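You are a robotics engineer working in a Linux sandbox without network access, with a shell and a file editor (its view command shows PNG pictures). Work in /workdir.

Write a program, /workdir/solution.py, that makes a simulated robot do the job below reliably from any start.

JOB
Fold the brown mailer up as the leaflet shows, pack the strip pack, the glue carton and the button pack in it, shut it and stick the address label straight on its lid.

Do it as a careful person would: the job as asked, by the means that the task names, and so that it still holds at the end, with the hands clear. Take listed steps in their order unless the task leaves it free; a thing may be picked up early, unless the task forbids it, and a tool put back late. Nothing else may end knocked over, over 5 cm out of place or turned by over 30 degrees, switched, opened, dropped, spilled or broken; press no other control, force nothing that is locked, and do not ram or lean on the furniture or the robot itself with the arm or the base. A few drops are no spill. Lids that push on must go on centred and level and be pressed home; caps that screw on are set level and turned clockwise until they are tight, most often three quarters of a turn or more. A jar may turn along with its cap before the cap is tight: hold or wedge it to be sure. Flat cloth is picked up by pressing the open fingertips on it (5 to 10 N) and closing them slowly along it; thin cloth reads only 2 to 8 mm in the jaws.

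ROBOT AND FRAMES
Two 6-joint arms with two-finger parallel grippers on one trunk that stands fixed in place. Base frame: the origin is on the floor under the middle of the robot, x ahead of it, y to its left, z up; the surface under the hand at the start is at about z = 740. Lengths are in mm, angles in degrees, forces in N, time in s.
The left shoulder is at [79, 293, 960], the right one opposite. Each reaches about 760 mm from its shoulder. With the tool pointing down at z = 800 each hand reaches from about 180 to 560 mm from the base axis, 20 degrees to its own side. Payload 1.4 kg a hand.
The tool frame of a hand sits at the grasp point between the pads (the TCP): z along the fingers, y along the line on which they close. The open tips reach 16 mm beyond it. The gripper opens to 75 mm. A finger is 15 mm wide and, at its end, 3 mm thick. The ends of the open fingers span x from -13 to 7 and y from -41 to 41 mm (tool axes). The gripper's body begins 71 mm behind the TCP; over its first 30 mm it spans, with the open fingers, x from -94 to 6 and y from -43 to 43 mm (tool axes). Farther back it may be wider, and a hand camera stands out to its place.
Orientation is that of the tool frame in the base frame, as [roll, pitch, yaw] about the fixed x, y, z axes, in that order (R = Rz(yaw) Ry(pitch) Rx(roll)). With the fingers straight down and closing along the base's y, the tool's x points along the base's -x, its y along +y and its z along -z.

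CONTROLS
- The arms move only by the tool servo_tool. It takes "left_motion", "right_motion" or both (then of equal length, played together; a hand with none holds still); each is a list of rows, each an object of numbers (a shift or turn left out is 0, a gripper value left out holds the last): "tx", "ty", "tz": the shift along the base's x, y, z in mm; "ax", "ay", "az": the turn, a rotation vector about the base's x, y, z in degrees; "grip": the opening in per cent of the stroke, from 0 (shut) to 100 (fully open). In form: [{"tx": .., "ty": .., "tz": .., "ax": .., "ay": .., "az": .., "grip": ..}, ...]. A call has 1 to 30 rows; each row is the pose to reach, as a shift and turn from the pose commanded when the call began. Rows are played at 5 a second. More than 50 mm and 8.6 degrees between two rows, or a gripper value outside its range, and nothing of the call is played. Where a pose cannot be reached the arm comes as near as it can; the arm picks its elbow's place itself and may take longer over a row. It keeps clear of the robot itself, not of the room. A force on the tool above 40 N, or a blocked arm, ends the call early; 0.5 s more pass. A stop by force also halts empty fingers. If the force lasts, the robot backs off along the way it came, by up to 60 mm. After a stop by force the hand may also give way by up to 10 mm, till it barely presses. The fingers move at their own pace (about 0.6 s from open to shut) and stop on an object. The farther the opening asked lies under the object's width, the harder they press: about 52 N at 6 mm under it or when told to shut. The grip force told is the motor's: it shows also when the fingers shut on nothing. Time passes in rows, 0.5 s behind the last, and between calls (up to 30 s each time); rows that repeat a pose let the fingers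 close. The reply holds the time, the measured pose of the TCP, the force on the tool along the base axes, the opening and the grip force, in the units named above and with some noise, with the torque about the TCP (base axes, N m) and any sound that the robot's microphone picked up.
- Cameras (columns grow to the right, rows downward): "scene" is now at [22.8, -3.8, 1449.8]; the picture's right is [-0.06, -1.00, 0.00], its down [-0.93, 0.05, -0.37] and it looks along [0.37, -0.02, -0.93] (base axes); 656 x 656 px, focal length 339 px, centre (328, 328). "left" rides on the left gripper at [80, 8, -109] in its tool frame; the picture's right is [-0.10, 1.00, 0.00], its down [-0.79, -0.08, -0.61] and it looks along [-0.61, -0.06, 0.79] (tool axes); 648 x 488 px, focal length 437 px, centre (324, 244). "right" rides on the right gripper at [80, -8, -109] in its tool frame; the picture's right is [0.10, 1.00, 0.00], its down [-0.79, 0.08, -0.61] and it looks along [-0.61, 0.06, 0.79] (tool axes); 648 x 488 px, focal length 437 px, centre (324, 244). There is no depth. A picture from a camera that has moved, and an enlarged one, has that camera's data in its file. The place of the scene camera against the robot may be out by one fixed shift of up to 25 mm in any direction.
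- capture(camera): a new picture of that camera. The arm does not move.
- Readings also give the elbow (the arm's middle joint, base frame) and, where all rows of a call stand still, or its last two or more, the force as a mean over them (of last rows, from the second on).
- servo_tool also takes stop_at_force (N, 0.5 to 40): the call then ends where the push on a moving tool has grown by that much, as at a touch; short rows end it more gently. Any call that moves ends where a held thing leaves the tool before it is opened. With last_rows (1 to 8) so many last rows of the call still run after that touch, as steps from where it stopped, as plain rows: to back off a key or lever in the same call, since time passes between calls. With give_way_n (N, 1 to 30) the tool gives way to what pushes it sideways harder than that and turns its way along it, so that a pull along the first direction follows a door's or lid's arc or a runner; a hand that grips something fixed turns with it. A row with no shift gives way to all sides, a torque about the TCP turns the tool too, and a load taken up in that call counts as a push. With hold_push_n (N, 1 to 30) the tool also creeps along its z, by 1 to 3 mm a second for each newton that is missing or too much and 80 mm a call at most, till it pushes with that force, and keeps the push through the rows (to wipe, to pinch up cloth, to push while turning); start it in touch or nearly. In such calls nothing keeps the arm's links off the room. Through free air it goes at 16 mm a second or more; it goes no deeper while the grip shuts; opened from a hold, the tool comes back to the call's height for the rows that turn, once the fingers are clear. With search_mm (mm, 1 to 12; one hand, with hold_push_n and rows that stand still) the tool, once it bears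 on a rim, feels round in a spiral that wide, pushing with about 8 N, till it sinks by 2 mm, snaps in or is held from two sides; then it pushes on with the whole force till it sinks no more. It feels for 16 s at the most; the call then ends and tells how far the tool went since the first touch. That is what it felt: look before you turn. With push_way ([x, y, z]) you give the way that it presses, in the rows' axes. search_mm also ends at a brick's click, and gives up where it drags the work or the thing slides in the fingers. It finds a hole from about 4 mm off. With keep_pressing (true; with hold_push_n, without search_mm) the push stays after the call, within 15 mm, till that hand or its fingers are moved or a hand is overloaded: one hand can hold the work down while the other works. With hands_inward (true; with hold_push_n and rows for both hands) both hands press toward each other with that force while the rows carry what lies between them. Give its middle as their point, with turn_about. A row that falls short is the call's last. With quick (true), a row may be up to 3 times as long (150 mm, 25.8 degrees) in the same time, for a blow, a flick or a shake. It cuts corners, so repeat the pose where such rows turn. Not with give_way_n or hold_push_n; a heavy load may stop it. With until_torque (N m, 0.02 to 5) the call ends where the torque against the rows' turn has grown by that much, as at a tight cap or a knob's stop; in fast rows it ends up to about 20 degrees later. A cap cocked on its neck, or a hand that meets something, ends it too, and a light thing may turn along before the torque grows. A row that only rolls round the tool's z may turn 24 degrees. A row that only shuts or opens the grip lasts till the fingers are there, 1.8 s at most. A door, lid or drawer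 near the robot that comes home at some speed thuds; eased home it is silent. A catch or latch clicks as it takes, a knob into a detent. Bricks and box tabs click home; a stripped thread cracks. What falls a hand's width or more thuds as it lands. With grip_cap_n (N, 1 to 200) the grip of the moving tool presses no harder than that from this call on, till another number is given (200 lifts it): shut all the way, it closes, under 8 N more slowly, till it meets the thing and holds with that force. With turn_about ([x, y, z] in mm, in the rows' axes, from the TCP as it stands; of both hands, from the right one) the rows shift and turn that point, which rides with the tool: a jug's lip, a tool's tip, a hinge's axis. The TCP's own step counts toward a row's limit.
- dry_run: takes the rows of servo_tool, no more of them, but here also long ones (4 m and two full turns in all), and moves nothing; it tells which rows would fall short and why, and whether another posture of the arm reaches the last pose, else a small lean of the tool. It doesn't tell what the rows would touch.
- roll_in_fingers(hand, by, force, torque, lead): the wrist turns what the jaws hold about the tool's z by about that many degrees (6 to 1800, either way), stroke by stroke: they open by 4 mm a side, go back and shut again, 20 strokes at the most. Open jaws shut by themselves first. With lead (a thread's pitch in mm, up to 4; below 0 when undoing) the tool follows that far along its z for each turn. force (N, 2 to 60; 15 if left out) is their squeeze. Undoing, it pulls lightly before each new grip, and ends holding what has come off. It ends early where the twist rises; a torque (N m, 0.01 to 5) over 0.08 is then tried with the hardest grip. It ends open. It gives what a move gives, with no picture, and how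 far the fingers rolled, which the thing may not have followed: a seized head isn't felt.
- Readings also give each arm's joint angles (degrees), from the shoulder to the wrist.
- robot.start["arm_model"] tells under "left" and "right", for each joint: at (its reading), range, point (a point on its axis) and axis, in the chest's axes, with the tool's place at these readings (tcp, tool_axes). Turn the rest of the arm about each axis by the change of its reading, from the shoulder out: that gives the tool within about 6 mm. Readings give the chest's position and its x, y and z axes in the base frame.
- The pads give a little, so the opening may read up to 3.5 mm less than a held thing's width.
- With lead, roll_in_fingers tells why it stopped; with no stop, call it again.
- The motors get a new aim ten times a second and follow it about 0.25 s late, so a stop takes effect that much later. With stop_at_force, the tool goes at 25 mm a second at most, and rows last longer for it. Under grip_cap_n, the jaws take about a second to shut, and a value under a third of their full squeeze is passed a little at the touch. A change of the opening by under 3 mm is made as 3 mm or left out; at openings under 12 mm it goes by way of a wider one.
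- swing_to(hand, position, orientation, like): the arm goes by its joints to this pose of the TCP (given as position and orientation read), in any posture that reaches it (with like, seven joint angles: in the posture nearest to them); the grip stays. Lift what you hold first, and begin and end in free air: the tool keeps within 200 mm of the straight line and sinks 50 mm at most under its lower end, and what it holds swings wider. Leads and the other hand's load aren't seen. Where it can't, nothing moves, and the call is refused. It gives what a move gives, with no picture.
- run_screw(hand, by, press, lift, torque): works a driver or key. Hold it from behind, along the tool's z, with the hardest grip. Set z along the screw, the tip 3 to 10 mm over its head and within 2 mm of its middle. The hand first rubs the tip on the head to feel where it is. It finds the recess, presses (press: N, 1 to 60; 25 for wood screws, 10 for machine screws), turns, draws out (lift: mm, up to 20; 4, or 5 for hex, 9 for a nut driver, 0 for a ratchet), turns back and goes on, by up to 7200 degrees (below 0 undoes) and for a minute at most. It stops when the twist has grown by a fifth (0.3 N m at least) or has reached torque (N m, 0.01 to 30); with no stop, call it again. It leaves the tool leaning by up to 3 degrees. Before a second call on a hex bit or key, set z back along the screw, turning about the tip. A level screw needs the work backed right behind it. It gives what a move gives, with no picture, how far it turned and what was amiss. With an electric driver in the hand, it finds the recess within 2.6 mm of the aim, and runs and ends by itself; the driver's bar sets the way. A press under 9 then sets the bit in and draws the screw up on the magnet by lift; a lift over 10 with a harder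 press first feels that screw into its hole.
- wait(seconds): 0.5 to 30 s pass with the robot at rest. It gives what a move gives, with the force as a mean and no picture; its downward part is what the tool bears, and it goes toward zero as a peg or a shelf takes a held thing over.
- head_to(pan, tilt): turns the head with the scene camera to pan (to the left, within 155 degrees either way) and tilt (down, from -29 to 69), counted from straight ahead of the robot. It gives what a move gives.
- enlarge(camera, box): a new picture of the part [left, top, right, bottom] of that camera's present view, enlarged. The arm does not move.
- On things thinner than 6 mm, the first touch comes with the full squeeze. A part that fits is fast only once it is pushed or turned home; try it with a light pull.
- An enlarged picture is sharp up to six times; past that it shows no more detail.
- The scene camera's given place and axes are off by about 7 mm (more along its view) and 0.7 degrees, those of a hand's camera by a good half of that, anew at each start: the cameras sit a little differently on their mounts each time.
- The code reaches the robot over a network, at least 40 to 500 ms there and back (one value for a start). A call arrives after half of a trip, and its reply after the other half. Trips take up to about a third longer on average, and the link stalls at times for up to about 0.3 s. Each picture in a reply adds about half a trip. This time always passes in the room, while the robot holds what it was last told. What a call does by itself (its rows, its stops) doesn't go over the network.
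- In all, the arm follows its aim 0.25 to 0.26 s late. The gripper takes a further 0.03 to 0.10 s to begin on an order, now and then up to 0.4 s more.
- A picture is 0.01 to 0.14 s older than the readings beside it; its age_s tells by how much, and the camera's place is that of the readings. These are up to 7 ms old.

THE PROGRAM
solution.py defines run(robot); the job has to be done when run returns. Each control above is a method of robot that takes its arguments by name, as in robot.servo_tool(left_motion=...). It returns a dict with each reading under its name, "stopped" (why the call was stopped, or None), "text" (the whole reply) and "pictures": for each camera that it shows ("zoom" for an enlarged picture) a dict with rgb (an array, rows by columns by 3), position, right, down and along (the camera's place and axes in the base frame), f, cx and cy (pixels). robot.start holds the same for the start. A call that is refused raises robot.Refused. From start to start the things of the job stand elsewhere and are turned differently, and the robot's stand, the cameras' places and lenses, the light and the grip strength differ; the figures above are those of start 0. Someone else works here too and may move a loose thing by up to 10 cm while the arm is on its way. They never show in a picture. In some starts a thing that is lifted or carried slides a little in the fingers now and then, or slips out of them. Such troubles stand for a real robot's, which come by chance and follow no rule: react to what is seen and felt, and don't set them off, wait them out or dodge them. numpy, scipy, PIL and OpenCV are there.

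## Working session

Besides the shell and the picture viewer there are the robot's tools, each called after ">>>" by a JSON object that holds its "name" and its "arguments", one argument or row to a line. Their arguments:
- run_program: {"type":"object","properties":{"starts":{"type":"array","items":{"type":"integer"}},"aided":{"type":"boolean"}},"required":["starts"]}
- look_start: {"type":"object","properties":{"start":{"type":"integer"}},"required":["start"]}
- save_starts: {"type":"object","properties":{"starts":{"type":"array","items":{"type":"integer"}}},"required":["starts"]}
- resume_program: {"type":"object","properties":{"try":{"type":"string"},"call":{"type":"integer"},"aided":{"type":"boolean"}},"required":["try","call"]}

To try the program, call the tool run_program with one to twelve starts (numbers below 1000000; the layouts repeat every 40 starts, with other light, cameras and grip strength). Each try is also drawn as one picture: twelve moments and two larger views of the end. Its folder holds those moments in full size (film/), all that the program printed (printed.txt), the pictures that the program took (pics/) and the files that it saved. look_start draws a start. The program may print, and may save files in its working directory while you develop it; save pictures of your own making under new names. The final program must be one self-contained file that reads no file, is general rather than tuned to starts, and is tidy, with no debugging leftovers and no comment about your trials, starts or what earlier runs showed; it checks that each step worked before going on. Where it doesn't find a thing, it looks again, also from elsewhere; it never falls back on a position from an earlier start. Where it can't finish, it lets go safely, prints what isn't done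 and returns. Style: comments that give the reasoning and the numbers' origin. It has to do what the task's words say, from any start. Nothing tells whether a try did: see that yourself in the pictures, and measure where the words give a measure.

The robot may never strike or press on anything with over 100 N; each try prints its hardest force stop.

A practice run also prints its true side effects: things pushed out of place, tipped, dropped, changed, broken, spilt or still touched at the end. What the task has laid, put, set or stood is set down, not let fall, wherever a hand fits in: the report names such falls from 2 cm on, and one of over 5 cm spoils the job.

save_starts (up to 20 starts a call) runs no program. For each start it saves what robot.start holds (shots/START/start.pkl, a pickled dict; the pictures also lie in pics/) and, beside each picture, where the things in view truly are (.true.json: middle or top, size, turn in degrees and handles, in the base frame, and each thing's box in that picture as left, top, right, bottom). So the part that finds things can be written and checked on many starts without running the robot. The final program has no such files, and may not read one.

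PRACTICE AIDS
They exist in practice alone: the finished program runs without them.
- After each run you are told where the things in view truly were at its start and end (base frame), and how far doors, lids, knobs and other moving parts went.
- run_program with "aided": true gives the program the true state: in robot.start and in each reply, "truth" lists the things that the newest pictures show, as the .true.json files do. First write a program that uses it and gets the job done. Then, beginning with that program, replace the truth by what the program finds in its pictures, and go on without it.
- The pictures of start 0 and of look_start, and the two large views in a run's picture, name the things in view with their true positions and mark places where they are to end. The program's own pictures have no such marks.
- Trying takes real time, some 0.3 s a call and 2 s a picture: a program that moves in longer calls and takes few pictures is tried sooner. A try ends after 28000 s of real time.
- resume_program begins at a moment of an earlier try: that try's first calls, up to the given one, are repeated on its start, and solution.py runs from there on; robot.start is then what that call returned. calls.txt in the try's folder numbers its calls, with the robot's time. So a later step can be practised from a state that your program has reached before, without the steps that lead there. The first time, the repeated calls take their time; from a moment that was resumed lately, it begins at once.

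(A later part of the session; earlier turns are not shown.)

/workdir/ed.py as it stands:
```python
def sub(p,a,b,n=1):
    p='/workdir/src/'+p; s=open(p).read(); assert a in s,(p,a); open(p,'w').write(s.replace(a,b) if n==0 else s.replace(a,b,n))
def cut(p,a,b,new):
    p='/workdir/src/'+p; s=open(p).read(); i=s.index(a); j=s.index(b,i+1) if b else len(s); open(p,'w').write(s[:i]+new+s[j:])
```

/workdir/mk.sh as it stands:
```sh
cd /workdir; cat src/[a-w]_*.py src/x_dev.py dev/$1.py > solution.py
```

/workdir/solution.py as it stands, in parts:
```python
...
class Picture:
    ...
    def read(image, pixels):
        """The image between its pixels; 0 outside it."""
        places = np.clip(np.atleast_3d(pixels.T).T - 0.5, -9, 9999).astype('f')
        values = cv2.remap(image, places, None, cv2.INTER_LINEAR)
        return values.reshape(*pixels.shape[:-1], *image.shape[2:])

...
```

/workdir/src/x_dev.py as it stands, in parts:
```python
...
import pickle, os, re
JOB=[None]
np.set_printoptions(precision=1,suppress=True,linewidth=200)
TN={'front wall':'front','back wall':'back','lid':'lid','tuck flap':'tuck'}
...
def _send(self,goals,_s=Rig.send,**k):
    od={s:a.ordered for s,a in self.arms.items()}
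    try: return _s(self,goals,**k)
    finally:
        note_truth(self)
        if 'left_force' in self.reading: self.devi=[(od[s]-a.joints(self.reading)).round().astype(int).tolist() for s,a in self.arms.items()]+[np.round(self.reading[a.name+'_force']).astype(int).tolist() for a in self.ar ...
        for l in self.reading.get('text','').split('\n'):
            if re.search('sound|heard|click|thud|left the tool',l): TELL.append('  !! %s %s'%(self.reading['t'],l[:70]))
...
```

```bash
cd /workdir; cat src/e_fold.py
```

```text
# ---------------------------------------------------------------- folding

FRONT_GRIPS = [(55, 42), (45, 15)]      # v and sideways lean of a hand that pinches the front wall


def pad(point, fingers, camera, gap, push):
    """Tool pose with the end of that finger at `point` whose inner face looks along `push`."""
    across = tool((0, 0, 0), fingers, camera)[:3, 1]
    return tool(point, fingers, camera, (2, -np.sign(across @ push) * gap / 2, TIP))


def ramp(x, *knots):
    """Piecewise linear in x through the (x, y) knots."""
    return np.interp(x, *zip(*knots))


class Folder(Watcher):

    def on_box(self, side, pose):
        return self.box @ mirrored(side, pose)

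    def stroke(self, side, poses, gap=None, force=(0, 0, 0)):
        """Follow poses and forces that are written for the left hand in the mailer's frame."""
        force = np.array(force) * [1, side, 1] @ self.box[:3, :3].T
        self.follow(side, [self.on_box(side, pose) for pose in poses], gap, force)

    def push(self, side, poses, ways, load, most, gap=None, extra=(0, 0, 0), rows=4):
        """A stroke against a crease. The arm is so soft that a newton holds it back by up to 8 mm,
        so the load along `ways` is learnt from the lag every few rows and made up for."""
        arm, ways = self.arms[side], np.array(ways, float)
        extra, gaps = np.broadcast_to(extra, ways.shape), np.broadcast_to(gap, len(ways))
        for part in np.array_split(np.arange(len(poses)), np.ceil(len(poses) / rows)):
            self.stroke(side, [poses[k] for k in part], gaps[part], load * ways[part] + extra[part])
            way = self.box[:3, :3] @ (ways[part[-1]] * [1, side, 1])
            lag = (carry(self.pose(side), (0, 0, TIP)) - carry(self.actual(side), (0, 0, TIP))) @ way
            load = np.clip(load + 0.8 * lag / arm.give(way), 0, most); tell(self,'load %.1f'%load,side)
        return load

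    def slide(self, side, goal, step=5, gap=None, force=(0, 0, 0)):
        force = np.array(force) * [1, side, 1] @ self.box[:3, :3].T
        self.line(side, self.on_box(side, goal), step, gap, force)

    def reach(self, side, goal, gap):
        self.travel(side, self.on_box(side, goal), gap)

    def hold(self, side, u, v, fingers, camera=TO_ROBOT, force=20, gap=0, above=25):
        """Press the card on the table with the fingertips."""
        spot = tool((u, v, CARD), fingers, camera)
        self.reach(side, raised(spot, above), gap)
        self.slide(side, spot, 8)
        self.bear_down(side, force)
        self.angles['tilt'] = 0

    def hold_floor(self, side):
        self.hold(side, -25, 40, lean(15, 16), TO_ROBOT, 18, above=70); tell(self,'hold',side)

    def let_go(self, side, height=70):
        self.stay(side, rows=1)
        self.line(side, raised(self.pose(side), height), 14)

    def crease_back(self, s, sideways):
        """No finger gets under the flat lid. So the back wall is held down and the blank's front
        edge is rubbed up with a pad: the crease keeps some 15 degrees, and the lid stands off."""
        radius, gap = FLOOR_U + 139, 60

        # The pad turns with the card. It must not twist on it, or it works its way off the edge.
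        def at(a, out=0, up=0):
            point = (FLOOR_U - radius * cos(a) - out, 55, radius * sin(a) + up)
            return pad(point, lean(sideways, 6 - 0.6 * a), OUTWARD, gap, (1, 0, 0))

        self.hold(-s, 108, 35, lean(30, 10), (-0.3, 1, 0), 21); tell(self,'hold',-s)
        self.reach(s, at(0, 10, 25), gap)
        self.slide(s, at(0, 8), 6)
        self.stay(s, force=(0, 0, -4))
        # The push is aimed at the holder, lest the blank turn.
        self.stroke(s, [at(0, 0, -1)] * 3, force=[(push, -0.3 * push, -4) for push in (3, 6, 9)]); tell(self,'push',s)
        arc = span(0, 45, 1.5)[1:]
        for arc in np.array_split(arc,5): self.stroke(s, [at(a) for a in arc], force=[
            9 * np.array([cos(a), -0.3, -sin(a)]) + min(a / 8, 1.5) * np.array([sin(a), 0, cos(a)]) for a in arc]); tell(self,'up',s)
        arc = span(45, 20, 3)
        self.stroke(s, [at(a) for a in arc], force=[(3 * cos(a), 0, -3 * sin(a)) for a in arc])
        self.slide(s, at(20, 15), 8); tell(self,'off')
        self.slide(s, raised(at(20, 15), 30), 10)
        self.let_go(-s)
        self.angles.update(back=15, tilt=15)

    def fork(self, back, twist, front=0, drop=0, gap=60):
        """The open hand with one finger under the wing; it rolls with the lid."""
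        slope = ramp(back + front, (13, 25), (50, 15), (90, 5), (120, 0), (140, -15))
        t = ramp(back + front, (20, twist[0]), (90, twist[1]))
        fingers = (sin(t) * cos(slope), -cos(t) * cos(slope), -sin(slope))
        return (crease('front', -front) @ crease('back', back) @ crease('lid', self.angles.get('lid', 0))
                @ pad((205, 112, -drop), fingers, TO_ROBOT, gap, (0, 0, 1)))

    def fork_way(self, twist):
        """Poses beside the wing, level with the gap under it, and in that gap."""
        back = self.angles['back']
        under = self.fork(back, twist, drop=min(138 * sin(back) - 4, 25))
        beside = frame(-70 * under[:3, 2] * (1, 1, 0)) @ under
        return raised(beside, 40), beside, under

    def fork_in(self, s, twist):
        above, beside, under = self.fork_way(twist)
        self.reach(s, above, 60)
        self.slide(s, beside, 10)
        self.slide(s, under, 8); tell(self,'under',s)

    def crease_front(self, s, twist, held):
        """The same for the front wall: it is held down while the blank is lifted by a wing."""
        back = self.angles['back']
        self.hold(-s, -98, held, lean(10, 3), (-0.3, 1, 0), 22, above=75); tell(self,'hold',-s)
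        self.fork_in(s, twist)
        arc = span(0, 72, 3)
        # The back crease gives by some 12 degrees under the load.
        self.stroke(s, [self.fork(back + min(a, 12), twist, a) for a in arc], force=[(-sin(a), 0, cos(a)) for a in arc]); tell(self,'tip',s)
        self.stroke(s, [self.fork(back + max(a - 48, 0) / 2, twist, a, max(0, 38 - a)) for a in span(72, 24, 4)]); tell(self,'down',s)
        # The lid sinks on to the finger as the holder leaves.
        self.slide(s, backed(self.fork(back, twist, 24, 14), 70), 12); tell(self,'out',s)
        self.let_go(-s, 110); tell(self,'free',s)
        self.angles.update(front=32, tilt=back)

    def raise_lid(self, s, twist, held=0, forward=4):
        """Card springs back by four tenths, so the back wall is laid right over. One hand lifts it
        while the floor is held down, then pinches the wing so that the other hand can come behind
        the lid and press it on."""
        def behind(a, out=0, drop=0):
            point = carry(crease('back', a), (160, 85 + out, -drop))
            return tool(point, lean(ramp(a, (100, 55), (150, 25)), forward), TO_ROBOT, (7, 0, TIP))

        self.hold(-s, -35, held, lean(10, 12), (-0.3, 1, 0), 22, above=75); tell(self,'hold',-s)
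        self.fork_in(s, twist)
        arc = span(self.angles['back'], 98, 4)
        self.stroke(s, [self.fork(a, twist) for a in arc], force=[(-1.5 * sin(a), 0, 1.5 * cos(a)) for a in arc]); tell(self,'up',s)
        gaps = [48, 36, 24, 12, 0, 0]
        self.stroke(s, [self.fork(98, twist, gap=max(gap, CARD)) for gap in gaps], gaps); tell(self,'pinched %.1f'%self.gap(s),s)
        self.angles['back'] = 98
        self.let_go(-s)
        self.expect(self.gap(s) > 1, 'the wing is not between the fingers')
        self.reach(-s, behind(140, 110, 30), 0)
        self.stroke(s, [self.fork(a, twist, gap=CARD) for a in span(98, 140, 3)], force=(0, 0, -3)); tell(self,'up',s)
        self.angles['back'] = 135
        self.slide(-s, behind(140, 0, 30), 12)
        self.slide(-s, behind(140), 6, force=(0, 0, -3)); tell(self,'taken',-s)
        self.stay(s, gap=30, rows=3)
        self.slide(s, backed(self.fork(140, twist, drop=13, gap=30), 75), 12); tell(self,'out',s)
        self.stroke(-s, [behind(a) for a in span(140, 176, 4)], force=(0, 0, -3))
        self.stay(-s, force=(0, 0, -8), rows=10); tell(self,'flat',-s)
        self.stroke(-s, [behind(a) for a in span(172, 78, 5)])
        self.angles['back'] = 85
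        self.slide(-s, behind(78, 85), 15); tell(self,'out')

    def fold_front(self, s, held, v):
        """The wall's edge rides on a pad until the wall is steeper than the finger; from there
        the fingertip pushes on its face."""
        def at(a, out=0):
            forward = ramp(a, (50, 8), (110, 20))
            down = max(a, 90 - forward)
            edge = carry(crease('front', a), (-139, v, 0))
            point = edge + min(17, edge[2] - 3) * np.array([cos(down), 0, -sin(down)]) - (out, 0, 0)
            return pad(point, lean(ramp(a, (30, 10), (110, 38)), forward), OUTWARD, gap(a), (1, 0, 0))

        def gap(a):
            return ramp(a, (30, 55), (60, 30))

        def way(a):
            """The force for one newton across the wall; friction cannot lift steeply."""
            aim = max(a + 5, 62)
            return np.array([sin(aim), -0.3 * sin(aim), cos(aim)]) / cos(aim - a)

        first = self.angles['front']
        self.hold(-s, *held, lean(26, 10), (0.1, 1, 0), 19, above=75); tell(self,'hold',-s)
        self.reach(s, raised(at(first, 14), 30), gap(first))
        self.slide(s, at(first, 14), 6)
        self.stroke(s, [at(first)] * 2, force=[1.5 * way(first), 3 * way(first)]); tell(self,'push',s)
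        arc = np.r_[span(first, 156, 4), [156] * 4]
        self.push(s, [at(a) for a in arc], [way(a) for a in arc], 3.5, 9, [gap(a) for a in arc])
        self.stroke(s, [at(a) for a in span(150, 72, 6)]); tell(self,'back',s)
        self.angles['front'] = 82
        self.line(s, raised(self.pose(s), 45))
        self.let_go(-s); tell(self,'free')

    def fold_ear(self, s, wall):
        name, end = (wall + ' ear', LEFT), 1 if wall == 'back' else -1
        self.hold_floor(-s)
        standing = crease(wall, self.angles[wall])

        def way(e):
            return (standing @ crease(name, e))[:3, 2]

        def behind(e, out=0):
            point = carry(standing @ crease(name, e), (end * (FLOOR_U + 28), 150, -5 - out))
            if wall == 'back':
                fingers = lean(ramp(e, (0, 45), (90, 30), (150, 12)), ramp(e, (20, 10), (90, 24), (150, 38)))
                camera = (-1, -ramp(e, (0, 0.2), (70, 1.2), (140, 3)), 0)
            else:
                fingers = lean(ramp(e, (0, 5), (90, 18)), 12)
                camera = (-1, -ramp(e, (0, 2.6), (90, 2), (150, 1.2)), 0)
            return tool(point, fingers, camera)

        first = self.angles.get((name[0], s), 0) - 4
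        self.reach(s, backed(behind(first, 22 if wall == 'back' else 14), 60), 0); tell(self,'before',s)
        self.slide(s, behind(first, 22 if wall == 'back' else 14), 10); tell(self,'behind %d'%first,s)
        self.slide(s, behind(first), 10)
        arc = np.r_[span(first, 162, 8), [162] * 3]
        self.push(s, [behind(e) for e in arc], [way(e) for e in arc], 0.8, 3.5)
        self.stroke(s, [behind(e) for e in span(150, 66, 10)]); tell(self,'back',s)
        self.angles[name[0], s] = 85
        self.slide(s, backed(behind(66, 5), 70), 14); tell(self,'out',s)
        self.let_go(-s)

    def straighten_back(self, s):
        """A wall that leans out lifts its ears into the way of the roll. The front wall is held
        upright; the back wall is pushed there, and the crease's friction keeps it so."""
        def behind(a, out=0):
            return tool(carry(crease('back', a), (FLOOR_U + 150, 142, -8 - out)), lean(52, 24), TO_ROBOT)

        first = self.angles['back'] - 5
        self.reach(s, backed(behind(first, 15), 45), 0); tell(self,'before',s)
        self.slide(s, behind(first, 15), 13)
        arc = np.r_[span(first, 98, 4), [98] * 2]
        self.push(s, [behind(a) for a in arc], [crease('back', a)[:3, 2] for a in arc], 0.8, 2)
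        self.slide(s, behind(80, 8), 8); tell(self,'back',s)
        self.slide(s, backed(behind(80, 12), 55), 14); tell(self,'out',s)
        self.angles['back'] = 88

    def front_grip(self, angle, v, sideways):
        return crease('front', angle) @ tool((-FLOOR_U - 45, v, CARD / 2), (cos(sideways), -sin(sideways), 0), OUTWARD)

    def take_front(self, s, how):
        """Pinch the front wall and set it upright."""
        grip = self.front_grip(self.angles['front'], *how)
        self.reach(s, raised(backed(grip, 20), 35), 40)
        self.slide(s, grip, 12)
        self.squeeze(s, 200); tell(self,'gripped %.1f'%self.gap(s),s)
        self.expect(1 < self.gap(s) < 4.5, 'the front wall is not between the fingers')
        self.slide(s, self.front_grip(89, *how), force=(0, 0, -3))
        self.angles['front'] = 88

    def hold_front(self, s, how):
        self.take_front(s, how)
        self.bear_down(s, 16)
        self.go_by_holder()

    def go_by_holder(self):
        """The front wall goes where the hand that pinches it truly is."""
        meant, actual = (carry(inv(self.box) @ pose, (2, 0, TIP + 45))
                         for pose in (self.pose(self.holder[0]), self.actual(self.holder[0])))
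        self.box = self.box @ frame(((actual - meant)[0], 0, 0))

    def push_ears(self, s):
        """An ear that stands out would catch on the rising side wall: both are pushed in."""
        def at(v):
            return tool((0, v, 40), lean(48, 6), OUTWARD)

        self.reach(s, raised(at(142), 50), 62)
        self.slide(s, at(142), 12)
        self.slide(s, at(90), 9, force=(0, -1.2, 0)); tell(self,'ears',s)
        self.slide(s, at(130), 12)
        self.slide(s, raised(at(140), 50), 14); tell(self,'off',s)
        self.angles.update({('front ear', s): 87, ('back ear', s): 87})

    def raise_side(self, s, how, forward):
        """The other hand tips the box back, so that a finger gets under the side's three panels.
        They are raised until the walls stop them. A push across their end then breaks the first
        crease of the narrow top, which must give before the second or the tabs miss their slots."""
        side, top = ('outer', LEFT), ('top', LEFT)

        def gap(a):
            return ramp(a, (100, 40), (150, 56))

        def at(a):
            outer, steep = min(a, 90), min(a + 30, 85)
            edge = carry(crease(side, outer) @ crease(top, a - outer), (-42, 258, 0))
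            # The nearer to the top's two creases the push, the more surely the first one gives.
            depth = ramp(a, (30, 21), (60, 28), (90, 42))
            point = edge - depth * np.array([0, cos(max(a, steep)), sin(max(a, steep))])
            return pad(point, lean(90 - steep, ramp(a, (12, forward), (70, 22))), TO_ROBOT, gap(a), (0, -1, 0))

        def tipped(a):
            return crease('back', -a) @ self.front_grip(89 - 0.6 * a, *how)

        # A fingertip that touched the table on its way in would jam there.
        under = raised(at(12), -3)
        self.stay(-s)
        self.angles['tilt'] = 21
        self.stroke(-s, [tipped(a) for a in span(3, 21, 3)]); tell(self,'tipped',-s)
        self.settle(-s); tell(self,'settled',-s)
        self.reach(s, frame((0, 36, 35)) @ under, gap(12))
        self.slide(s, frame((0, 36, 0)) @ under, 10); tell(self,'beside',s)
        self.slide(s, under, 8); tell(self,'under',s)
        self.stroke(-s, [tipped(a) for a in span(18, 0, 3)], force=(0, 0, -3))
        self.bear_down(-s, 16); tell(self,'down',-s)
        self.go_by_holder()
        self.angles['tilt'] = 0
        for arc, load, most in ((span(12, 92, 5), 1.0, 3), (span(97, 157, 5), 3.8, 5.2)):
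            self.push(s, [at(a) for a in arc], [(0, -sin(a), cos(a)) for a in arc], load, most, [gap(a) for a in arc])
        eased = crease(side, -50) @ at(122)
        self.stroke(s, [blend(at(157), eased, share) for share in np.linspace(0, 1, 10)], gap(122)); tell(self,'eased',s)
        self.slide(s, backed(eased, 62), 14); tell(self,'off',s)
        self.angles.update({('outer', s): 38, ('top', s): 32})

    def astride(self, v, z, gap, forward=38, sideways=0):
        """The hand over a side wall, its inner fingertip at v and z."""
        return pad((ramp(forward, (22, -5), (38, 18)), v, z), lean(sideways, forward), TO_ROBOT, gap, (0, 1, 0))

    def roll(self, s):
        """The inner finger takes the inner wall round and down, keeping well away from its end;
        then the jaws close on both walls low down, which draws the tabs over the floor."""
        # v and z of the inner fingertip, gap, forward and sideways lean, force along v and z
        way = np.array([(195, 84, 30, 22, 20, 0, 0), (160, 92, 55, 22, 20, -1, 0),
                        (122, 102, 75, 22, 15, -2, 0), (92, 106, 75, 22, 5, -2, -1.5),
                        (70, 97, 75, 22, 0, -2, -3), (60, 77, 75, 22, 0, -1.2, -3.5),
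                        (62, 56, 75, 24, 0, 0, -3.5), (72, 38, 68, 30, 0, 1, -3.5),
                        (78, 21, 50, 36, 0, 0.5, -3), (86, 15, 30, 38, 0, 0.3, -2), (98, 14, 14, 38, 0, 0, -1.5)])
        self.reach(s, raised(self.astride(*way[0, :5]), 50), 30)
        self.slide(s, self.astride(*way[0, :5]), 10); tell(self,'beside',s)
        rows = np.vstack([np.linspace(a, b, 5)[1:] for a, b in zip(way, way[1:])])
        for part in np.array_split(rows, 5):
            self.stroke(s, [self.astride(*row[:5]) for row in part], part[:, 2],
                        np.c_[0 * part[:, 0], part[:, 5:]]); tell(self,'v%d z%d'%tuple(part[-1,:2]),s)

    def seat(self, s):
        """The tabs are over their slots when the jaws read 8.9 to 9.8 mm, but the pads' friction holds
        them up. So the palm presses on the wall's ridge, and the jaws open while it does."""
        heard = self.clicks
        for grip in (24, 200, 15, 35):
            if self.clicks == heard:
                self.stay(s, rows=1)
                self.squeeze(s, grip, 5); tell(self,'gap %.1f %.0fN'%(self.gap(s),self.reading[self.arms[s].name+'_grasp_force']),s)
                self.stay(s, gap=[0] * 4 + [14] * 4, force=[(0, 0, -min(8 * row, 25)) for row in range(1, 9)], rows=8); tell(self,'pressed',s)
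        self.stay(s, rows=1)
        # An inner wall that has not locked springs back and could hook the finger.
        gap = 30 if self.clicks > heard else 75
        if self.clicks > heard:
            self.locked = (*self.locked, s)
        self.stay(s, gap=gap, rows=3); tell(self,'open',s)
        self.slide(s, raised(self.astride(105 - gap / 2, 14, gap), 80), 10); tell(self,'out',s)
        self.angles.update({('outer', s): 90, ('top', s): 81, ('inner', s): 99})

    def fold_side(self, s, how, forward):
        self.hold_front(-s, how)
        if self.angles.get(('outer', s), 0) < 25:
            self.push_ears(s)
            self.raise_side(s, how, forward)
            self.look(('outer', s), ('top', s), ('inner', s))
            self.expect(self.angles['outer', s] > 25, 'the side wall has not risen')
        if not self.locked:
            self.straighten_back(s)
        self.roll(s)
        # A front wall that is held too far in would wedge the inner wall.
        self.leave_wall(-s)
        self.seat(s)

    def take_wall(self, s, how):
        forward, u = how
        grip = tool((u, 105, 45), lean(0, forward), TO_ROBOT)
        self.reach(s, raised(backed(grip, 20), 35), 34)
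        self.slide(s, grip, 12)
        self.squeeze(s, 200); tell(self,'gripped %.1f'%self.gap(s),s)
        self.expect(6 < self.gap(s) < 12, 'the side wall is not between the fingers')

    def leave_wall(self, s):
        self.stay(s, rows=1)
        self.stay(s, gap=34, rows=2)
        self.line(s, raised(backed(self.pose(s), 20), 35), 14)

    def lid_frame(self, angle=None):
        return crease('back', self.angles['back']) @ crease('lid', self.angles.get('lid', 0) if angle is None else angle)

    def fold_tuck(self, s, how, slant):
        """The flap is pinched and turned to the front. It is left springy, for its push on the
        front wall is what keeps the lid shut."""
        def pinch(angle, lid):
            grip = tool((303, 52, CARD / 2), (-sin(slant), -cos(slant), 0), (-1, 0, 0))
            return self.lid_frame(lid) @ crease('tuck', angle - lid) @ grip

        self.hold_front(-s, how)
        lid = self.angles.get('lid', 0)
        now = lid + self.angles.get('tuck', 0)
        # The wrist cannot point straight down so high up: the hand comes already tilted.
        first = max(now, 15)
        start = frame(pinch(now, lid)[:3, 3], pinch(first, lid)[:3, :3])
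        self.reach(s, backed(start, 60), 50)
        self.settle(s)
        self.slide(s, start, 12)
        self.stroke(s, [blend(start, pinch(first, lid), k / 5) for k in range(1, 6)], [40, 28, 16, 0, 0])
        self.squeeze(s, 200, 2); tell(self,'pinched %.1f'%self.gap(s),s)
        self.expect(self.gap(s) > 1, 'the tuck flap is not between the fingers')
        # The lid is held back, or its own crease would give instead.
        for part in np.array_split(span(first, 84, 5)[1:], 2):
            self.stroke(s, [pinch(a, ramp(a, (first, lid), (84, -7))) for a in part], force=(2.5, 0, 0)); tell(self,'t%d'%part[-1],s)
        self.stroke(s, [pinch(a, 0) for a in span(78, 46, 7)]); tell(self,'eased',s)
        self.angles.update(lid=0, tuck=46)
        self.stay(s, gap=36, rows=2)
        self.slide(s, backed(pinch(46, 0), 60), 14); tell(self,'off',s)
        self.leave_wall(-s)

    def fold_wing(self, s, how, slant):
        lid = self.lid_frame()
        self.hold_front(-s, how)

        def at(v, ahead, gap):
            return lid @ pad((203, v, CARD + ahead), (-sin(slant), -cos(slant), 0), (-1, 0, 0), gap, (0, 0, -1))

        def swung(e):
            return at(97.6 + 50 * cos(e) + 3 * sin(e), 50 * sin(e) - ramp(e, (0, 8), (90, 0)), gap(e))

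        def gap(e):
            return ramp(e, (20, 10), (85, 75), (120, 70), (135, 48))

        self.reach(s, backed(at(148, -22, 10), 55), 10)
        self.slide(s, at(148, -22, 10), 12); tell(self,'behind',s)
        arc = span(0, 135, 7)
        ways = [lid[:3, :3] @ (0, -sin(e), cos(e)) for e in arc]
        self.push(s, [swung(e) for e in arc], ways, 1.5, 5, [gap(e) for e in arc])
        gaps = [40, 31, 22, 14, 6]
        self.stroke(s, [at(v, g - 6, g) for v, g in zip((64, 62, 61, 60, 60), gaps)], gaps[:-1] + [0], (0, -1.5, 0))
        self.squeeze(s, 200); tell(self,'gap %.1f'%self.gap(s),s)
        self.stay(s, rows=10)
        self.stroke(s, [at(v, n, g) for v, n, g in ((62, 20, 34), (68, 42, 60), (82, 54, 72), (105, 54, 72))], [34, 60, 72, 72]); tell(self,'opened',s)
        self.angles['wing', s] = 95
        self.slide(s, backed(at(110, 54, 72), 40), 14); tell(self,'off',s)
        self.leave_wall(-s)

    def lean_on_wall(self, s, forward):
        """Hold the box down by a side wall's ridge, from outside the way of lid and wings."""
        spot = tool((-5, 101, LID_TOP), lean(52, forward), TO_ROBOT)
        self.reach(s, raised(backed(spot, 25), 25), 0)
        self.slide(s, raised(spot, 14), 8)
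        self.settle(s)
        self.line(s, raised(self.pose(s), self.box[2, 3] + spot[2, 3] - self.actual(s)[2, 3] - 3), 5); tell(self,'on wall',s)
        self.bear_down(s, 20); tell(self,'hold',s)
        self.expect(carry(self.actual(s), (0, 0, TIP))[2] > self.box[2, 3] + 60, 'the fingers have missed the side wall')

    def shut(self, s, forward, v, sideways):
        """The flap's end passes inside the front wall only when it is bent by over 105 degrees.
        A fingertip that pushes it toward the lid's hinge bends both creases. Then the jaws take the
        corner of lid and flap and carry it in, and the other fingertip presses the lid down."""
        def on_lid(lid):
            return carry(self.lid_frame(lid), (LID_END - 42, v, 0))

        def clamp(lid, tuck, out=42, wider=0):
            front = carry(self.lid_frame(lid) @ crease('tuck', tuck), (LID_END + out, v, 0))
            across = on_lid(lid) - front
            pitch = max(np.degrees(np.arctan2(across[2], across[0])), ramp(lid + tuck, (45, 24), (130, 8)))
            gap = min(norm(across) + wider, 75)
            return pad(front, lean(sideways, pitch), OUTWARD, gap, (1, 0, 0)), gap

        def pressing(lid):
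            return pad(on_lid(lid), lean(sideways, 12), OUTWARD, 75, (-1, 0, 0))

        def toward_hinge(lid, force):
            return force * np.array([sin(lid), 0, -cos(lid)])

        self.lean_on_wall(-s, forward)
        # The fingertip slips by some 10 mm while the flap is still steep.
        way = np.linspace((self.angles.get('lid', 0), self.angles['tuck'], 52, 10), (42, 110, 42, 10), 19)
        way = np.vstack([way, [way[-1]] * 3])
        pose, gap = clamp(*way[0])
        self.reach(s, raised(pose, 35), gap)
        self.slide(s, raised(pose, 15), 8)
        offset = (inv(self.box) @ self.settle(s) @ self.box)[:3, 3] * (1, s, 1)
        self.slide(s, frame(offset) @ pose, 6); tell(self,'touch',s)
        for rows in way[1:].reshape(-1, 3, 4):
            poses, gaps = zip(*[clamp(*row) for row in rows])
            self.stroke(s, [frame(offset) @ pose for pose in poses], gaps,
                        [toward_hinge(lid, ramp(tuck - way[0, 1], (0, 1), (30, 4))) for lid, tuck, *_ in rows])
            lag = (poses[-1] - mirrored(s, inv(self.box) @ self.actual(s))) @ (0, 0, TIP, 1)
            offset = np.clip(offset + 0.6 * lag[:3], -20, 20); tell(self,'%d %d lag %s off %s'%(*rows[-1,:2],lag[:3],offset))
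        self.squeeze(s, 8, 7); tell(self,'clamped %.1f %.1f'%(self.gap(s),self.reading[self.arms[s].name+'_grasp_force']),s)
        arc = span(45, 68, 3)
        for arc in np.array_split(arc,3): self.stroke(s, [frame(offset / 2) @ clamp(lid, 112)[0] for lid in arc], force=[toward_hinge(lid, 3.5) for lid in arc]); tell(self,'lid %d gap %.1f'%(arc[-1],self.gap(s)),s)
        self.stroke(s, [blend(clamp(68, 112)[0], pressing(70), k / 5) for k in range(1, 6)], np.linspace(self.gap(s), 75, 6)[1:],
                    [(push, 0, -3) for push in (2.5, 1.5, 0.5, 0, 0)]); tell(self,'opened',s)
        self.stay(-s, rows=1)
        self.line(-s, raised(backed(self.pose(-s), 40), 20), 12); tell(self,'alone',s)
        self.stroke(s, [pressing(a) for a in span(73, 90, 3)], force=(0, 0, -4)); tell(self,'down',s)
        self.stay(s, force=(0, 0, -10), rows=4); tell(self,'pressed',s)
        self.let_go(s, 100); tell(self,'off',s)
        self.angles.update(lid=90, tuck=88)
```

```bash
cd /workdir; cat src/f_pack.py src/h_plan.py
```

```text
# ---------------------------------------------------------------- packing and labelling

PACK_HEIGHT = 16
# Length and width; the place in the box (u, v) and the way the hand's camera faces there.
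PACKS = {'strip pack': (125, 36, (31, 0), 90), 'glue carton': (92, 30, (-11, 27), 90),
         'button pack': (56, 42, (-22, -52), 180)}
LABEL_PLACE = flat(1, -20, 0, LID_TOP)      # as the leaflet has it, beside the print on the lid


def pack_colour(name, rgb):
    """Where a picture, scaled so that the card is 1, 1, 1, has this pack's colour."""
    red, green, blue = np.moveaxis(rgb + 0.05, 2, 0)
    mask = {'strip pack': (blue > 1) & (blue > 1.22 * red) & (blue < 1.75 * red),
            'glue carton': (blue > 1.75 * red) & (blue > 0.55),
            'button pack': (green > 1.6 * blue) & (red > 0.7)}[name]
    return mask.astype('f')


def over(yaw, tilt, roll):
    """The hand with its fingertips at the origin and its camera toward yaw, tilted about the
    jaws' length and rolled about the line on which they close."""
    return frame(axes=turn((0, 0, yaw)) @ turn((tilt, 0, 0)) @ turn((0, roll, 0))) @ tool((0, 0, 0), (0, 0, -1), (1, 0, 0))


def hovering(grasp):
    """From here the hand's camera sees all of what it is to take."""
    return grasp @ frame((22, 0, -95))


class Packer(Folder):

    stuck = LABEL_PLACE     # where on the mailer the label is

    def spot_pack(self, name, picture, near, reach):
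        """Look for a pack in this picture, and note where it lies."""
        outline, z = rectangle(*PACKS[name][:2]), near[2, 3]
        mask = pack_colour(name, picture.rgb / self.cards[picture.camera])
        for _ in range(2):
            # Closing takes away the print on the pack. Some of its sides show too.
            colour = cv2.morphologyEx(picture.from_above(mask, z + PACK_HEIGHT * 0.85), cv2.MORPH_CLOSE, np.ones((3, 3)))
            score = (2 * colour - 1) * picture.from_above(picture.clear, z + PACK_HEIGHT)
            score[(self.obstacles['leaflet'][0] < 10) | (self.obstacles['feeder'][0] < 30)] = -1
            pose, fit = match(score, [outline], range(0, 180, 3), near, reach, 8)
            z = (BOARD_TOP if on_map(self.obstacles['board'][0], pose[:2, 3]) == 0 else
                 TABLE + CARD * np.all(np.abs(carry(inv(self.box), pose[:3, 3])[:2]) < (FLOOR_U, FLOOR_V)))
        # At least half of the pack must show.
        inside = footprint(pose, outline)
        found = fit > 0.35 and np.mean(score[inside] > 0) > 0.5
        if found:
            self.packs[name] = raised(pose, z - TABLE)
        return found

    def search_pack(self, name):
        for move in (self.step_aside, self.park):
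            move(*SIDES)
            if self.spot_pack(name, self.picture(), flat(480, 250, 0, BOARD_TOP), 460):
                return
        raise Failed(f'the {name} is nowhere to be seen')

    def packed(self, name):
        """Whether the pack lies on the box's floor, clear of where wings and tuck flap come down."""
        room = carry(self.box, [(u, v, z) for u, v in rectangle(190, 270) for z in (0, 80)])
        if not self.spot_pack(name, self.picture(around=room), raised(self.box, CARD), 110):
            return False
        u, v, _ = carry(inv(self.box) @ self.packs[name], at_height(rectangle(*PACKS[name][:2]), 0)).T
        print('   packed',name,np.array([u.min(),u.max(),v.min(),v.max()])); told(self,name)
        return u.min() > -60 and u.max() < 72 and np.abs(v).max() < 84

    def grasp(self, name):
        """The best way for the left hand to take a pack: the pack's frame turned to the hand's
        camera, its length and width in that frame, and the hand's tilt and roll."""
        arm, size = self.arms[LEFT], PACKS[name][:2]
        options = np.array(list(product(range(0, 360, 90 if size[0] < 60 else 180), range(-16, 17, 8), range(-15, 46, 5))))
        poses = np.array([self.packs[name] @ over(*option) for option in options])
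        gap = size[0 if size[0] < 60 else 1] + 19
        spare = np.full(len(options), 25.0)
        for there in (raised(poses, 8), hovering(poses)):
            postures, miss = arm.solve(there)
            room = self.room(LEFT, postures, gap)
            centres, radii = arm.balls(postures, gap)
            others = [(slab_distance(pose, rectangle(*PACKS[other][:2]), PACK_HEIGHT, centres) - radii).min(1) + 15
                      for other, pose in self.packs.items() if other != name]
            spare = np.min([spare, arm.slack(postures, miss), room['plate'] - 18, room['leaflet'], room['feeder'],
                            room['mailer'] + 15, *others], 0)
        yaw, tilt, roll = options.T
        # An upright hand grips deepest; the jaws have little to spare across a pack's length.
        best = np.argmax(spare - np.abs(tilt) / 2 - np.abs(roll - 18) / 5 - 6 * (yaw % 180 > 0))
        self.expect(spare[best] > -10, f'the {name} is out of reach')
        return (self.packs[name] @ flat(0, 0, yaw[best], 0), size[::-1 if yaw[best] % 180 else 1], tilt[best], roll[best])

    def pick(self, name):
        """Take a pack by its sides and lift it; the arm's load then has its corners."""
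        for _ in range(4):
            lying, (length, width), tilt, roll = self.grasp(name)
            gap, believed = min(width + 30, 75), self.packs[name]
            self.travel(LEFT, hovering(lying @ over(0, tilt, roll)), gap)
            self.stay(LEFT, rows=2)
            if not self.spot_pack(name, self.picture(LEFT), believed, 120):
                self.search_pack(name)
            elif norm((self.packs[name] - believed)[:3, 3]) < 25 and abs(sin(yaw_of(inv(believed) @ self.packs[name]))) < 0.25:
                break
        else:
            raise Failed(f'the {name} does not lie where it was seen')
        found = inv(lying) @ self.packs[name]
        lying = lying @ flat(*found[:2, 3], (yaw_of(found) + 45) % 90 - 45, found[2, 3])
        # The lower fingertip rests on the ground, and the hand sinks as the jaws close.
        grip = lying @ over(0, tilt, roll)
        self.line(LEFT, raised(grip, 45), 16)
        self.line(LEFT, raised(grip, 30), 6); tell(self,'over pack',LEFT)
        grip = self.settle(LEFT) @ grip
        self.line(LEFT, raised(grip, abs(sin(tilt)) * width / 2 - 3), 8); tell(self,'at pack',LEFT)
        self.squeeze(LEFT, 40, 7); tell(self,'gripped %.1f'%self.gap(LEFT),LEFT)
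        self.expect(abs(self.gap(LEFT) - width) < 7, f'the {name} is not between the fingers')
        along = carry(inv(lying) @ self.actual(LEFT), (2, 0, TIP))[0]
        corners = [(x - along, y, z) for x, y in rectangle(length, width) for z in (0, PACK_HEIGHT)]
        self.arms[LEFT].load = carry(inv(over(0, 0, roll)), corners)
        self.line(LEFT, raised(grip, 40), 8); tell(self,'lifted %.1f %.0fN'%(self.gap(LEFT),self.reading['left_grasp_force']),LEFT)
        self.line(LEFT, raised(grip, 100) if lying[2, 3] < BOARD_TOP else backed(raised(grip, 40), 50)); tell(self,'lifted %.1f %.0fN'%(self.gap(LEFT),self.reading['left_grasp_force']),LEFT)

    def holds_pack(self):
        if self.gap(LEFT) < 10:
            self.arms[LEFT].load = NOTHING
        return len(self.arms[LEFT].load) > 0

    def set_down(self, side, place, hand):
        """Lower the load on to this place until it or a fingertip touches, and let go."""
        arm, width = self.arms[side], self.gap(side)
        points = carry(hand, [*arm.load, (2, width / 2, TIP), (2, -width / 2, TIP)])
        pose = place @ frame((*-points[:8, :2].mean(0), -points[:, 2].min())) @ hand
        self.travel(side, raised(pose, 100), 0); tell(self,'above %.1f'%self.gap(side),side)
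        self.expect(self.holds_pack(), 'the pack has slipped out of the fingers')
        self.line(side, raised(pose, 45), 12)
        self.line(side, raised(pose, 30), 6); tell(self,'low %.1f'%self.gap(side),side)
        pose = self.settle(side) @ pose
        self.line(side, raised(pose, -3), 6); tell(self,'down %.1f'%self.gap(side),side)
        self.expect(self.actual(side)[2, 3] < pose[2, 3] + 22, 'the pack has caught on something')
        arm.load = NOTHING
        self.stay(side, gap=self.gap(side) + 9, rows=3)
        self.line(side, raised(pose, 95), 12); tell(self,'off',side)

    def put_in(self, name, tilt, roll):
        """The hand leans away from the nearest wall."""
        *_, (u, v), yaw = PACKS[name]
        if not self.holds_pack():
            self.pick(name)
        self.set_down(LEFT, self.box @ frame((u, v, CARD)), over(yaw, tilt, roll))

    def whiteness(self, picture):
        """1 on the label and -1 on the dark feeder, with the label's print taken out."""
        size = int(9 * picture.focal / norm(picture.pose[:3, 3] - self.label[:3, 3])) | 1
        blue = cv2.morphologyEx(picture.rgb[..., 2], cv2.MORPH_CLOSE, np.ones((size, size)))
        return np.clip(3 * blue / self.cards[picture.camera][2] - 3.3, -1, 1)

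    def spot_label(self, picture, z, near=None, reach=np.inf):
        """The label's pose at this height as the picture shows it, or None."""
        white = self.whiteness(picture)
        score = picture.from_above(white, z) * picture.from_above(picture.clear, z)
        start, fit = match(score, [LABEL], range(-90, 90, 4), near, reach, 8)
        if fit < 0.5:
            return None
        pose = start = raised(start, z - TABLE)
        points, normals = (at_height(part, 0) for part in along_edges(LABEL, 3))
        for reach in (8, 4):
            pixels, across, steep = picture.steps(white, carry(pose, points), normals @ pose[:3, :3].T, reach)

            def misses(change):
                off = picture.project(carry(start @ flat(*change, 0), points)) - pixels
                return np.r_[np.sum(off * across, 1)[steep > 0.3], change / 5]

            pose = start @ flat(*least_squares(misses, np.zeros(3), loss='cauchy').x, 0)
        return pose

    def take_label(self):
        """Pinch the end that hangs over the feeder's edge, and peel the label off upward."""
        def grip():
            return self.label @ tool((-37, 0, 0), lean(0, 45), OUTWARD)

        for _ in range(4):
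            self.travel(RIGHT, raised(backed(grip(), 50), 45), 34)
            self.stay(RIGHT, rows=2)
            seen = self.spot_label(self.picture(RIGHT), FEEDER_TOP, self.label, 120)
            if seen is None:
                self.step_aside(RIGHT)
                self.find_label(self.picture())
                continue
            moved = rows_needed(seen, self.label, 25, 15) > 1
            self.note_label(seen)
            if not moved:
                break
        else:
            raise Failed('the label was not found on its feeder')
        self.line(RIGHT, backed(grip(), 35), 10)
        self.settle(RIGHT); tell(self,'before',RIGHT)
        self.line(RIGHT, frame((self.pose(RIGHT) - self.actual(RIGHT))[:3, 3]) @ grip(), 6); tell(self,'at label',RIGHT)
        self.squeeze(RIGHT, 200); tell(self,'gripped %.2f'%self.gap(RIGHT),RIGHT)
        # It hangs on along the fingers.
        self.arms[RIGHT].load = at_height(rectangle(62, 20), TIP + 75)
        self.line(RIGHT, raised(grip(), 30), 4)
        self.line(RIGHT, raised(grip(), 110), 12); tell(self,'lifted',RIGHT)

    def lay_label(self):
        """The hanging end touches the lid first and sticks. The held end is lowered about it,
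        and the opened fingers are drawn out from under it."""
        place = self.box @ LABEL_PLACE

        def at(a):
            radius = 81 + a / 11
            return place @ tool((43 - radius * cos(a), 0, radius * sin(a)), lean(0, 48), OUTWARD)

        if not len(self.arms[RIGHT].load):
            self.take_label()
        self.travel(RIGHT, raised(at(55), 45), 0)
        self.line(RIGHT, raised(at(55), 25), 8)
        self.settle(RIGHT); tell(self,'above',RIGHT)
        self.line(RIGHT, at(55), 5); tell(self,'touch',RIGHT)
        self.follow(RIGHT, [at(a) for a in span(55, 7, 4)]); tell(self,'low',RIGHT)
        self.stay(RIGHT, gap=12, rows=3)
        self.arms[RIGHT].load = NOTHING
        self.line(RIGHT, frame(place[:3, :3] @ (-30, 0, 4)) @ at(7), 4); tell(self,'out',RIGHT)
        self.line(RIGHT, raised(self.pose(RIGHT), 40))

    def press_label(self, s, forward):
        """Both fingertips press it on, row by row from the end that stuck first."""
        def at(u, height=0):
            return self.box @ self.stuck @ tool((u, 0, height), lean(0, forward), TO_ROBOT)

        self.travel(s, at(42, 40), 36)
        for u in span(42, -42, 17):
            self.line(s, at(u, 12), 10)
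            self.line(s, at(u), 6, force=(0, 0, -6)); tell(self,'pressed',s)
            self.line(s, at(u, 12), 10)
        self.line(s, at(-42, 60))


# ---------------------------------------------------------------- choosing where a step is done

def ways(step, *choices):
    """Every way of calling a step with one value from each of the choices."""
    return [partial(lambda values, rig: step(rig, *values), values) for values in product(*choices)]


class Rehearsal(Packer):
    """Goes through a step without the robot and notes, in the mailer's frame, where the hands go."""

    def __init__(self, rig, step):
        self.robot, self.reading = None, rig.reading
        self.arms = {side: copy(arm) for side, arm in rig.arms.items()}
        self.box, self.angles = np.eye(4), dict(rig.angles)
        self.locked, self.stuck = rig.locked, rig.stuck
        self.hands = {}     # side: (pose, gap, force)
        self.notes = []     # (side, hands, angles)
        step(self)

    def pose(self, side):
        return self.hands[side][0]

    actual = pose

    def follow(self, side, poses, gap=None, force=(0, 0, 0)):
        gaps, forces = np.broadcast_to(gap, len(poses)), np.broadcast_to(force, (len(poses), 3))
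        for pose, width, push in zip(poses, gaps, forces):
            self.hands[side] = (pose, self.hands[side][1] if width is None else width, push)
            # Poses near to one that is noted add nothing, unless a stroke ends there.
            near = (15, 4) if pose is poses[-1] else (30, 10)
            if all(rows_needed(pose, hands[side][0], *near) > 1 or norm(push - hands[side][2]) > 6
                   or hands.get(-side) is not self.hands.get(-side) for s, hands, _ in self.notes if s == side):
                self.notes.append((side, dict(self.hands), dict(self.angles)))

    def travel(self, side, goal, gap):
        self.follow(side, [goal], gap)

    def stay(self, side, gap=None, force=(0, 0, 0), rows=2):
        self.follow(side, [self.pose(side)] * rows, gap, force)

    def park(self, *sides):
        for side in sides:
            self.hands.pop(side, None)

    def skip(self, *_, **__):
        pass

    squeeze = look = expect = pick = take_label = skip

    def gap(self, side):
        return self.hands[side][1] if side in self.hands else 36


class Planner(Packer):

    def margins(self, note, places):
        """For each place of the mailer, the millimetres to spare at this moment of a rehearsal."""
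        side, hands, angles = note
        margins, true, ordered = {}, {}, {}
        for s, (pose, gap, force) in hands.items():
            arm = self.arms[s]
            q, miss = arm.solve(places @ pose)
            wound = q + arm.wind(q, places[:, :3, :3] @ force)
            true[s], ordered[s] = arm.balls(q, gap), arm.balls(wound, gap, as_read=True)
            if s == side:
                beyond = np.minimum(wound - arm.limits[0], arm.limits[1] - wound).min(1)
                margins['joints'] = np.minimum(arm.slack(q, miss), 3 * beyond + 12)
        centres, radii = true[side]
        margins.update({name: gap - 10 for name, gap in self.surroundings(centres, radii).items()})
        wrist = (centres[:, -12:] - places[:, None, :3, 3]) @ places[:, :3, :3]
        margins['wrist'] = from_mailer(wrist, radii[-12:], angles)
        # The robot itself refuses commands that come too near its plate or its other arm.
        margins['commanded plate'] = from_plate(*ordered[side]) - 18
        if len(hands) == 2:
            margins['arm'] = between(*true.values()) - 10
            margins['commanded arm'] = between(*ordered.values()) - 28
        return margins

    def spare(self, notes, places, least=-10):
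        """The least margin of a whole rehearsal at each place; hopeless places drop out early."""
        spare = np.full(len(places), np.inf)
        for k in np.random.default_rng(0).permutation(len(notes)):
            alive = np.flatnonzero(spare > least)
            if len(alive):
                worst = np.min(list(self.margins(notes[k], places[alive]).values()), 0)
                spare[alive] = np.minimum(spare[alive], worst)
        return spare

    def clearance(self, places):
        """Of the mailer in these places from the things round it."""
        angles = self.angles if self.angles.get('back', 0) > 45 else {}
        points = np.vstack([carry(pose, at_height(along_edges(PANELS[name][3], 20)[0], 0))
                            for name, pose in panel_frames(np.eye(4), angles).items()])
        points = points @ places[:, :3, :3].transpose(0, 2, 1) + places[:, None, :3, 3]
        return np.min([np.hypot(on_map(distances, points), np.maximum(points[..., 2] - top, 0)).min(1)
                       for distances, top in self.obstacles.values()], 0)

    def within_reach(self):
        """A grid of places round the mailer's, their clearance, and in how many steps over the grid
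        the mailer can be slid there without touching anything."""
        x, y = self.box[:2, 3]
        turns = np.arange(-130, 131, 4) - 2
        turns = turns[(np.abs(yaw_of(self.box) + turns) < 36) | (turns * (yaw_of(self.box) + turns) <= 0)]
        xs, ys = (np.arange(-n, n + 1) * step for n, step in ((15, 10), (22, 15)))
        xs, ys = xs[np.abs(x + xs - 385) < 105], ys[np.abs(y + ys) < 270]
        xs, ys = np.union1d(xs, 0), np.union1d(ys, 0)
        places = np.array([[[flat(0, 0, yaw_of(self.box) + a)]] for a in turns]) + np.array(
            [[frame((x + dx, y + dy, 0)) - np.eye(4) for dy in ys] for dx in xs])
        clear = np.array([self.clearance(layer.reshape(-1, 4, 4)) for layer in places]).reshape(places.shape[:3])
        reached = (turns == 0)[:, None, None] & (xs == 0)[:, None] & (ys == 0)
        free = clear >= min(10, clear[reached][0])
        steps = np.where(reached, 0, np.inf)
        for count in range(1, 60):
            reached = binary_dilation(reached, np.ones((3, 3, 3))) & free
            steps[reached & np.isinf(steps)] = count
        return places, clear, steps

    def choose(self, ways):
        """The way of doing a step and the mailer's place for it: (way, places to pass through)."""
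        rehearsals = [Rehearsal(self, way).notes for way in ways]
        here = [self.spare(notes, self.box[None], -np.inf)[0] for notes in rehearsals]
        # The mailer drifts in some steps, so it needs room round it too.
        best = (min(max(here), self.clearance(self.box[None])[0] - 18) + 8, ways[np.argmax(here)], None); self.why=(int(best[0]-8),)
        if best[0] < 11:
            places, clear, steps = self.within_reach()
            sparse = np.zeros(steps.shape, bool)
            sparse[::2, ::2, ::2] = True
            cells = np.argwhere(sparse & np.isfinite(steps) & (np.abs(places[..., 1, 0]) < sin(34)))
            index = tuple(cells.T)
            # Short ways are better, and so is the middle, where most steps can be done.
            cost = (0.2 * steps[index] + norm(places[index][:, :2, 3] - (400, 0), axis=1) / 40
                    + 10 * np.abs(places[index][:, 1, 0]))
            for way, notes in zip(ways, rehearsals):
                spare = np.minimum(self.spare(notes, places[index], max(best[0], -10)), clear[index] - 18)
                score = np.minimum(spare, 18 + spare / 10) - cost + cost.min()
                if score.max() > best[0]:
                    best = (score.max(), way, cells[score.argmax()]); self.why=(int(max(here)),int(spare[score.argmax()]))
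        route = []
        cell = best[2]
        while cell is not None and steps[tuple(cell)] > 0:
            route.insert(0, places[tuple(cell)])
            near = np.argwhere(steps == steps[tuple(cell)] - 1)
            near = near[np.abs(near - cell).max(1) == 1]
            cell = near[np.argmax(np.minimum(clear[tuple(near.T)], 30) - norm(near - np.argwhere(steps == 0), axis=1))]
        return best[1], route

    def bring(self, ways):
        """Choose the way of doing a step, and slide the mailer to where that can be done."""
        way, route = self.choose(ways)
        notes = Rehearsal(self, way).notes
        enough, arrived = self.spare(notes, route[-1][None], -np.inf)[0] - 6 if route else None, 0
        for _ in range(8 if route else 0):
            # Straight legs of 110 mm and 30 degrees at most, as far along the route as is free.
            least = min(10, *self.clearance(np.array([self.box, *route]))) - 3
            for k, goal in enumerate(route[1:]):
                leg = np.array([blend(self.box, goal, share) for share in np.linspace(0, 1, 8)])
                if rows_needed(self.box, goal, 110, 30) > 1 or self.clearance(leg).min() < least:
                    route = route[k:]
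                    break
            else:
                route = route[-1:]
            self.shift(route[0]) or self.drag(route[0])
            self.park(*SIDES)
            self.look(); print('   leg',np.r_[route[0][:2,3],yaw_of(route[0])],np.r_[self.box[:2,3],yaw_of(self.box)])
            spare = min(self.spare(notes, self.box[None], -np.inf)[0], self.clearance(self.box[None])[0] - 12)
            # The nearer the place is, the less is asked of it: short slides hardly move the card.
            arrived += len(route) == 1
            if spare > min(enough, 14 - 5 * arrived) or len(route) == 1 and rows_needed(self.box, route[0], 7, 2) == 1:
                break
        return way

    def shift(self, goal):
        """Slide the mailer by one of its walls, if one stands and a hand can reach it."""
        free = [s for s in self.locked if self.angles.get(('wing', s), 0) < 20]
        grips = ways(Folder.take_front, SIDES, [*FRONT_GRIPS, (30, 0)]) + ways(Folder.take_wall, free, [(22, -5), (35, -15)])
        if self.angles.get('front', 0) < 55 or self.angles.get('lid', 0) > 30:
            return False
        spare = [self.spare(Rehearsal(self, grip).notes, np.array([self.box, goal]), -np.inf).min() for grip in grips]
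        if max(spare) < -3:
            return False
        take = grips[np.argmax(spare)]
        take(self)
        side = take.args[0][0]; print('   shift',take.args[0],int(max(spare)))
        grip, self.box = inv(self.box) @ self.pose(side), goal
        self.line(side, goal @ grip, 12)
        self.settle(side)
        self.leave_wall(side)
        return True

    def drag(self, goal, press=10):
        """Slide the mailer under the fingertips of both hands, on the spots that suit best."""
        # The card follows the fingers only after some 8 mm, and then by nine tenths of their way.
        count = rows_needed(self.box, goal, 8, 2.5)
        shares = np.linspace(0, 1.1 + 1 / count, count + 2)
        self.angles['tilt'] = 0
        way = [blend(self.box, goal, share) for share in shares]
        shut = self.angles.get('lid', 0) > 84
        level = [(pose, PANELS[name][3]) for name, pose in panel_frames(np.eye(4), self.angles).items()
                 if abs(pose[2, 2]) > cos(6)]

        def on_card(place, point):
            around = carry(inv(place), point) + at_height(rectangle(24, 24), 0)
            return np.min([slab_distance(*panel, CARD, around) for panel in level], 0).max() < 5

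        def fingertip(side, point):
            forward = ramp(point[0], (380, 10), (620, 40))
            return mirrored(side, tool(point * (1, side, 1), lean(28 if shut else 5, forward), (-0.3, 1, 0)))

        spots = product((-25, 0, 25), [76], [LID_TOP]) if shut else product((-100, -30, 0, 105, 205), (60, 150, 220), [CARD])
        spots = [np.multiply(spot, (1, s, 1)) for spot in spots for s in SIDES]
        spots = np.array([spot for spot in spots
                          if on_card(self.box, carry(self.box, spot)) and on_card(goal, carry(way[-1], spot))])
        self.expect(len(spots), 'the mailer has no level part to slide it by')
        worth, balls = {}, {}
        for side, arm in self.arms.items():
            worth[side] = np.full(len(spots), 25.0)
            for place, fingers in ((self.box, self.box), (goal, way[-1])):
                poses = np.array([fingertip(side, point) for point in carry(fingers, spots)])
                notes = [(side, {side: (inv(place) @ pose, 0, np.array([0, 0, -press]))}, self.angles) for pose in poses]
                centres, radii = balls[side, place is goal] = arm.balls(arm.solve(poses)[0], 0)
                # All of the hand but its fingertips must be clear of the mailer as well.
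                worth[side] = np.min([worth[side], [self.spare([note], place[None], -np.inf)[0] for note in notes],
                                      from_mailer(carry(inv(place), centres[:, radii > 5]), radii[radii > 5], self.angles) - 3], 0)
        pairs = np.array(list(product(range(len(spots)), repeat=2)))
        apart = np.min([between(*((balls[side, end][0][picks], balls[side, end][1]) for side, picks in zip(SIDES, pairs.T)))
                        for end in (False, True)], 0)
        # Spots far apart steer the turn best.
        score = (np.min([worth[LEFT][pairs[:, 0]], worth[RIGHT][pairs[:, 1]], apart - 45], 0)
                 + np.minimum(norm(spots[pairs[:, 0]] - spots[pairs[:, 1]], axis=1), 300) / 30)
        self.expect(score.max() > 0, 'the hands cannot reach the mailer to slide it')
        paths = [[fingertip(side, carry(place, spot)) for place in way]
                 for side, spot in zip(SIDES, spots[pairs[score.argmax()]])]; print('   spots',spots[pairs[score.argmax()]].ravel(),int(score.max()))
        for side, path in zip(SIDES, paths):
            self.travel(side, raised(path[0], 45), 0)
            self.line(side, path[0], 8)
            self.stay(side, force=(0, 0, -press))
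        # The table's friction is about 0.45.
        forces = [[press * (0.45 * unit((path[-1] - path[0])[:3, 3]) - (0, 0, 1))] for path in paths]
        self.play(SIDES, [self.arms[side].solve(path[1:])[0] for side, path in zip(SIDES, paths)], force=forces)
        self.box = goal
        self.play(SIDES, [self.arms[side].solve([raised(path[-1], z) for z in (0, 10, 20, 35)])[0]
                          for side, path in zip(SIDES, paths)])
```

```bash
cd /workdir; python3 - <<'E'
exec(open('/workdir/ed.py').read())
sub('x_dev.py',"    od={s:a.ordered for s,a in self.arms.items()}\n","    od={s:a.ordered for s,a in self.arms.items()}\n    if time.time()-WALL0>WALL and type(self.robot).__name__!='Fake': raise RuntimeError('wall time')\n")
sub('x_dev.py',"JOB=[None]\n","JOB=[None]; WALL0=time.time(); WALL=3600\n")
E
sh mk.sh f1; python3 -c "import ast;ast.parse(open('solution.py').read())"; free -m
```

```text
               total        used        free      shared  buff/cache   available
Mem:            3984         346        3610          13         248        3638
Swap:              0           0           0
```

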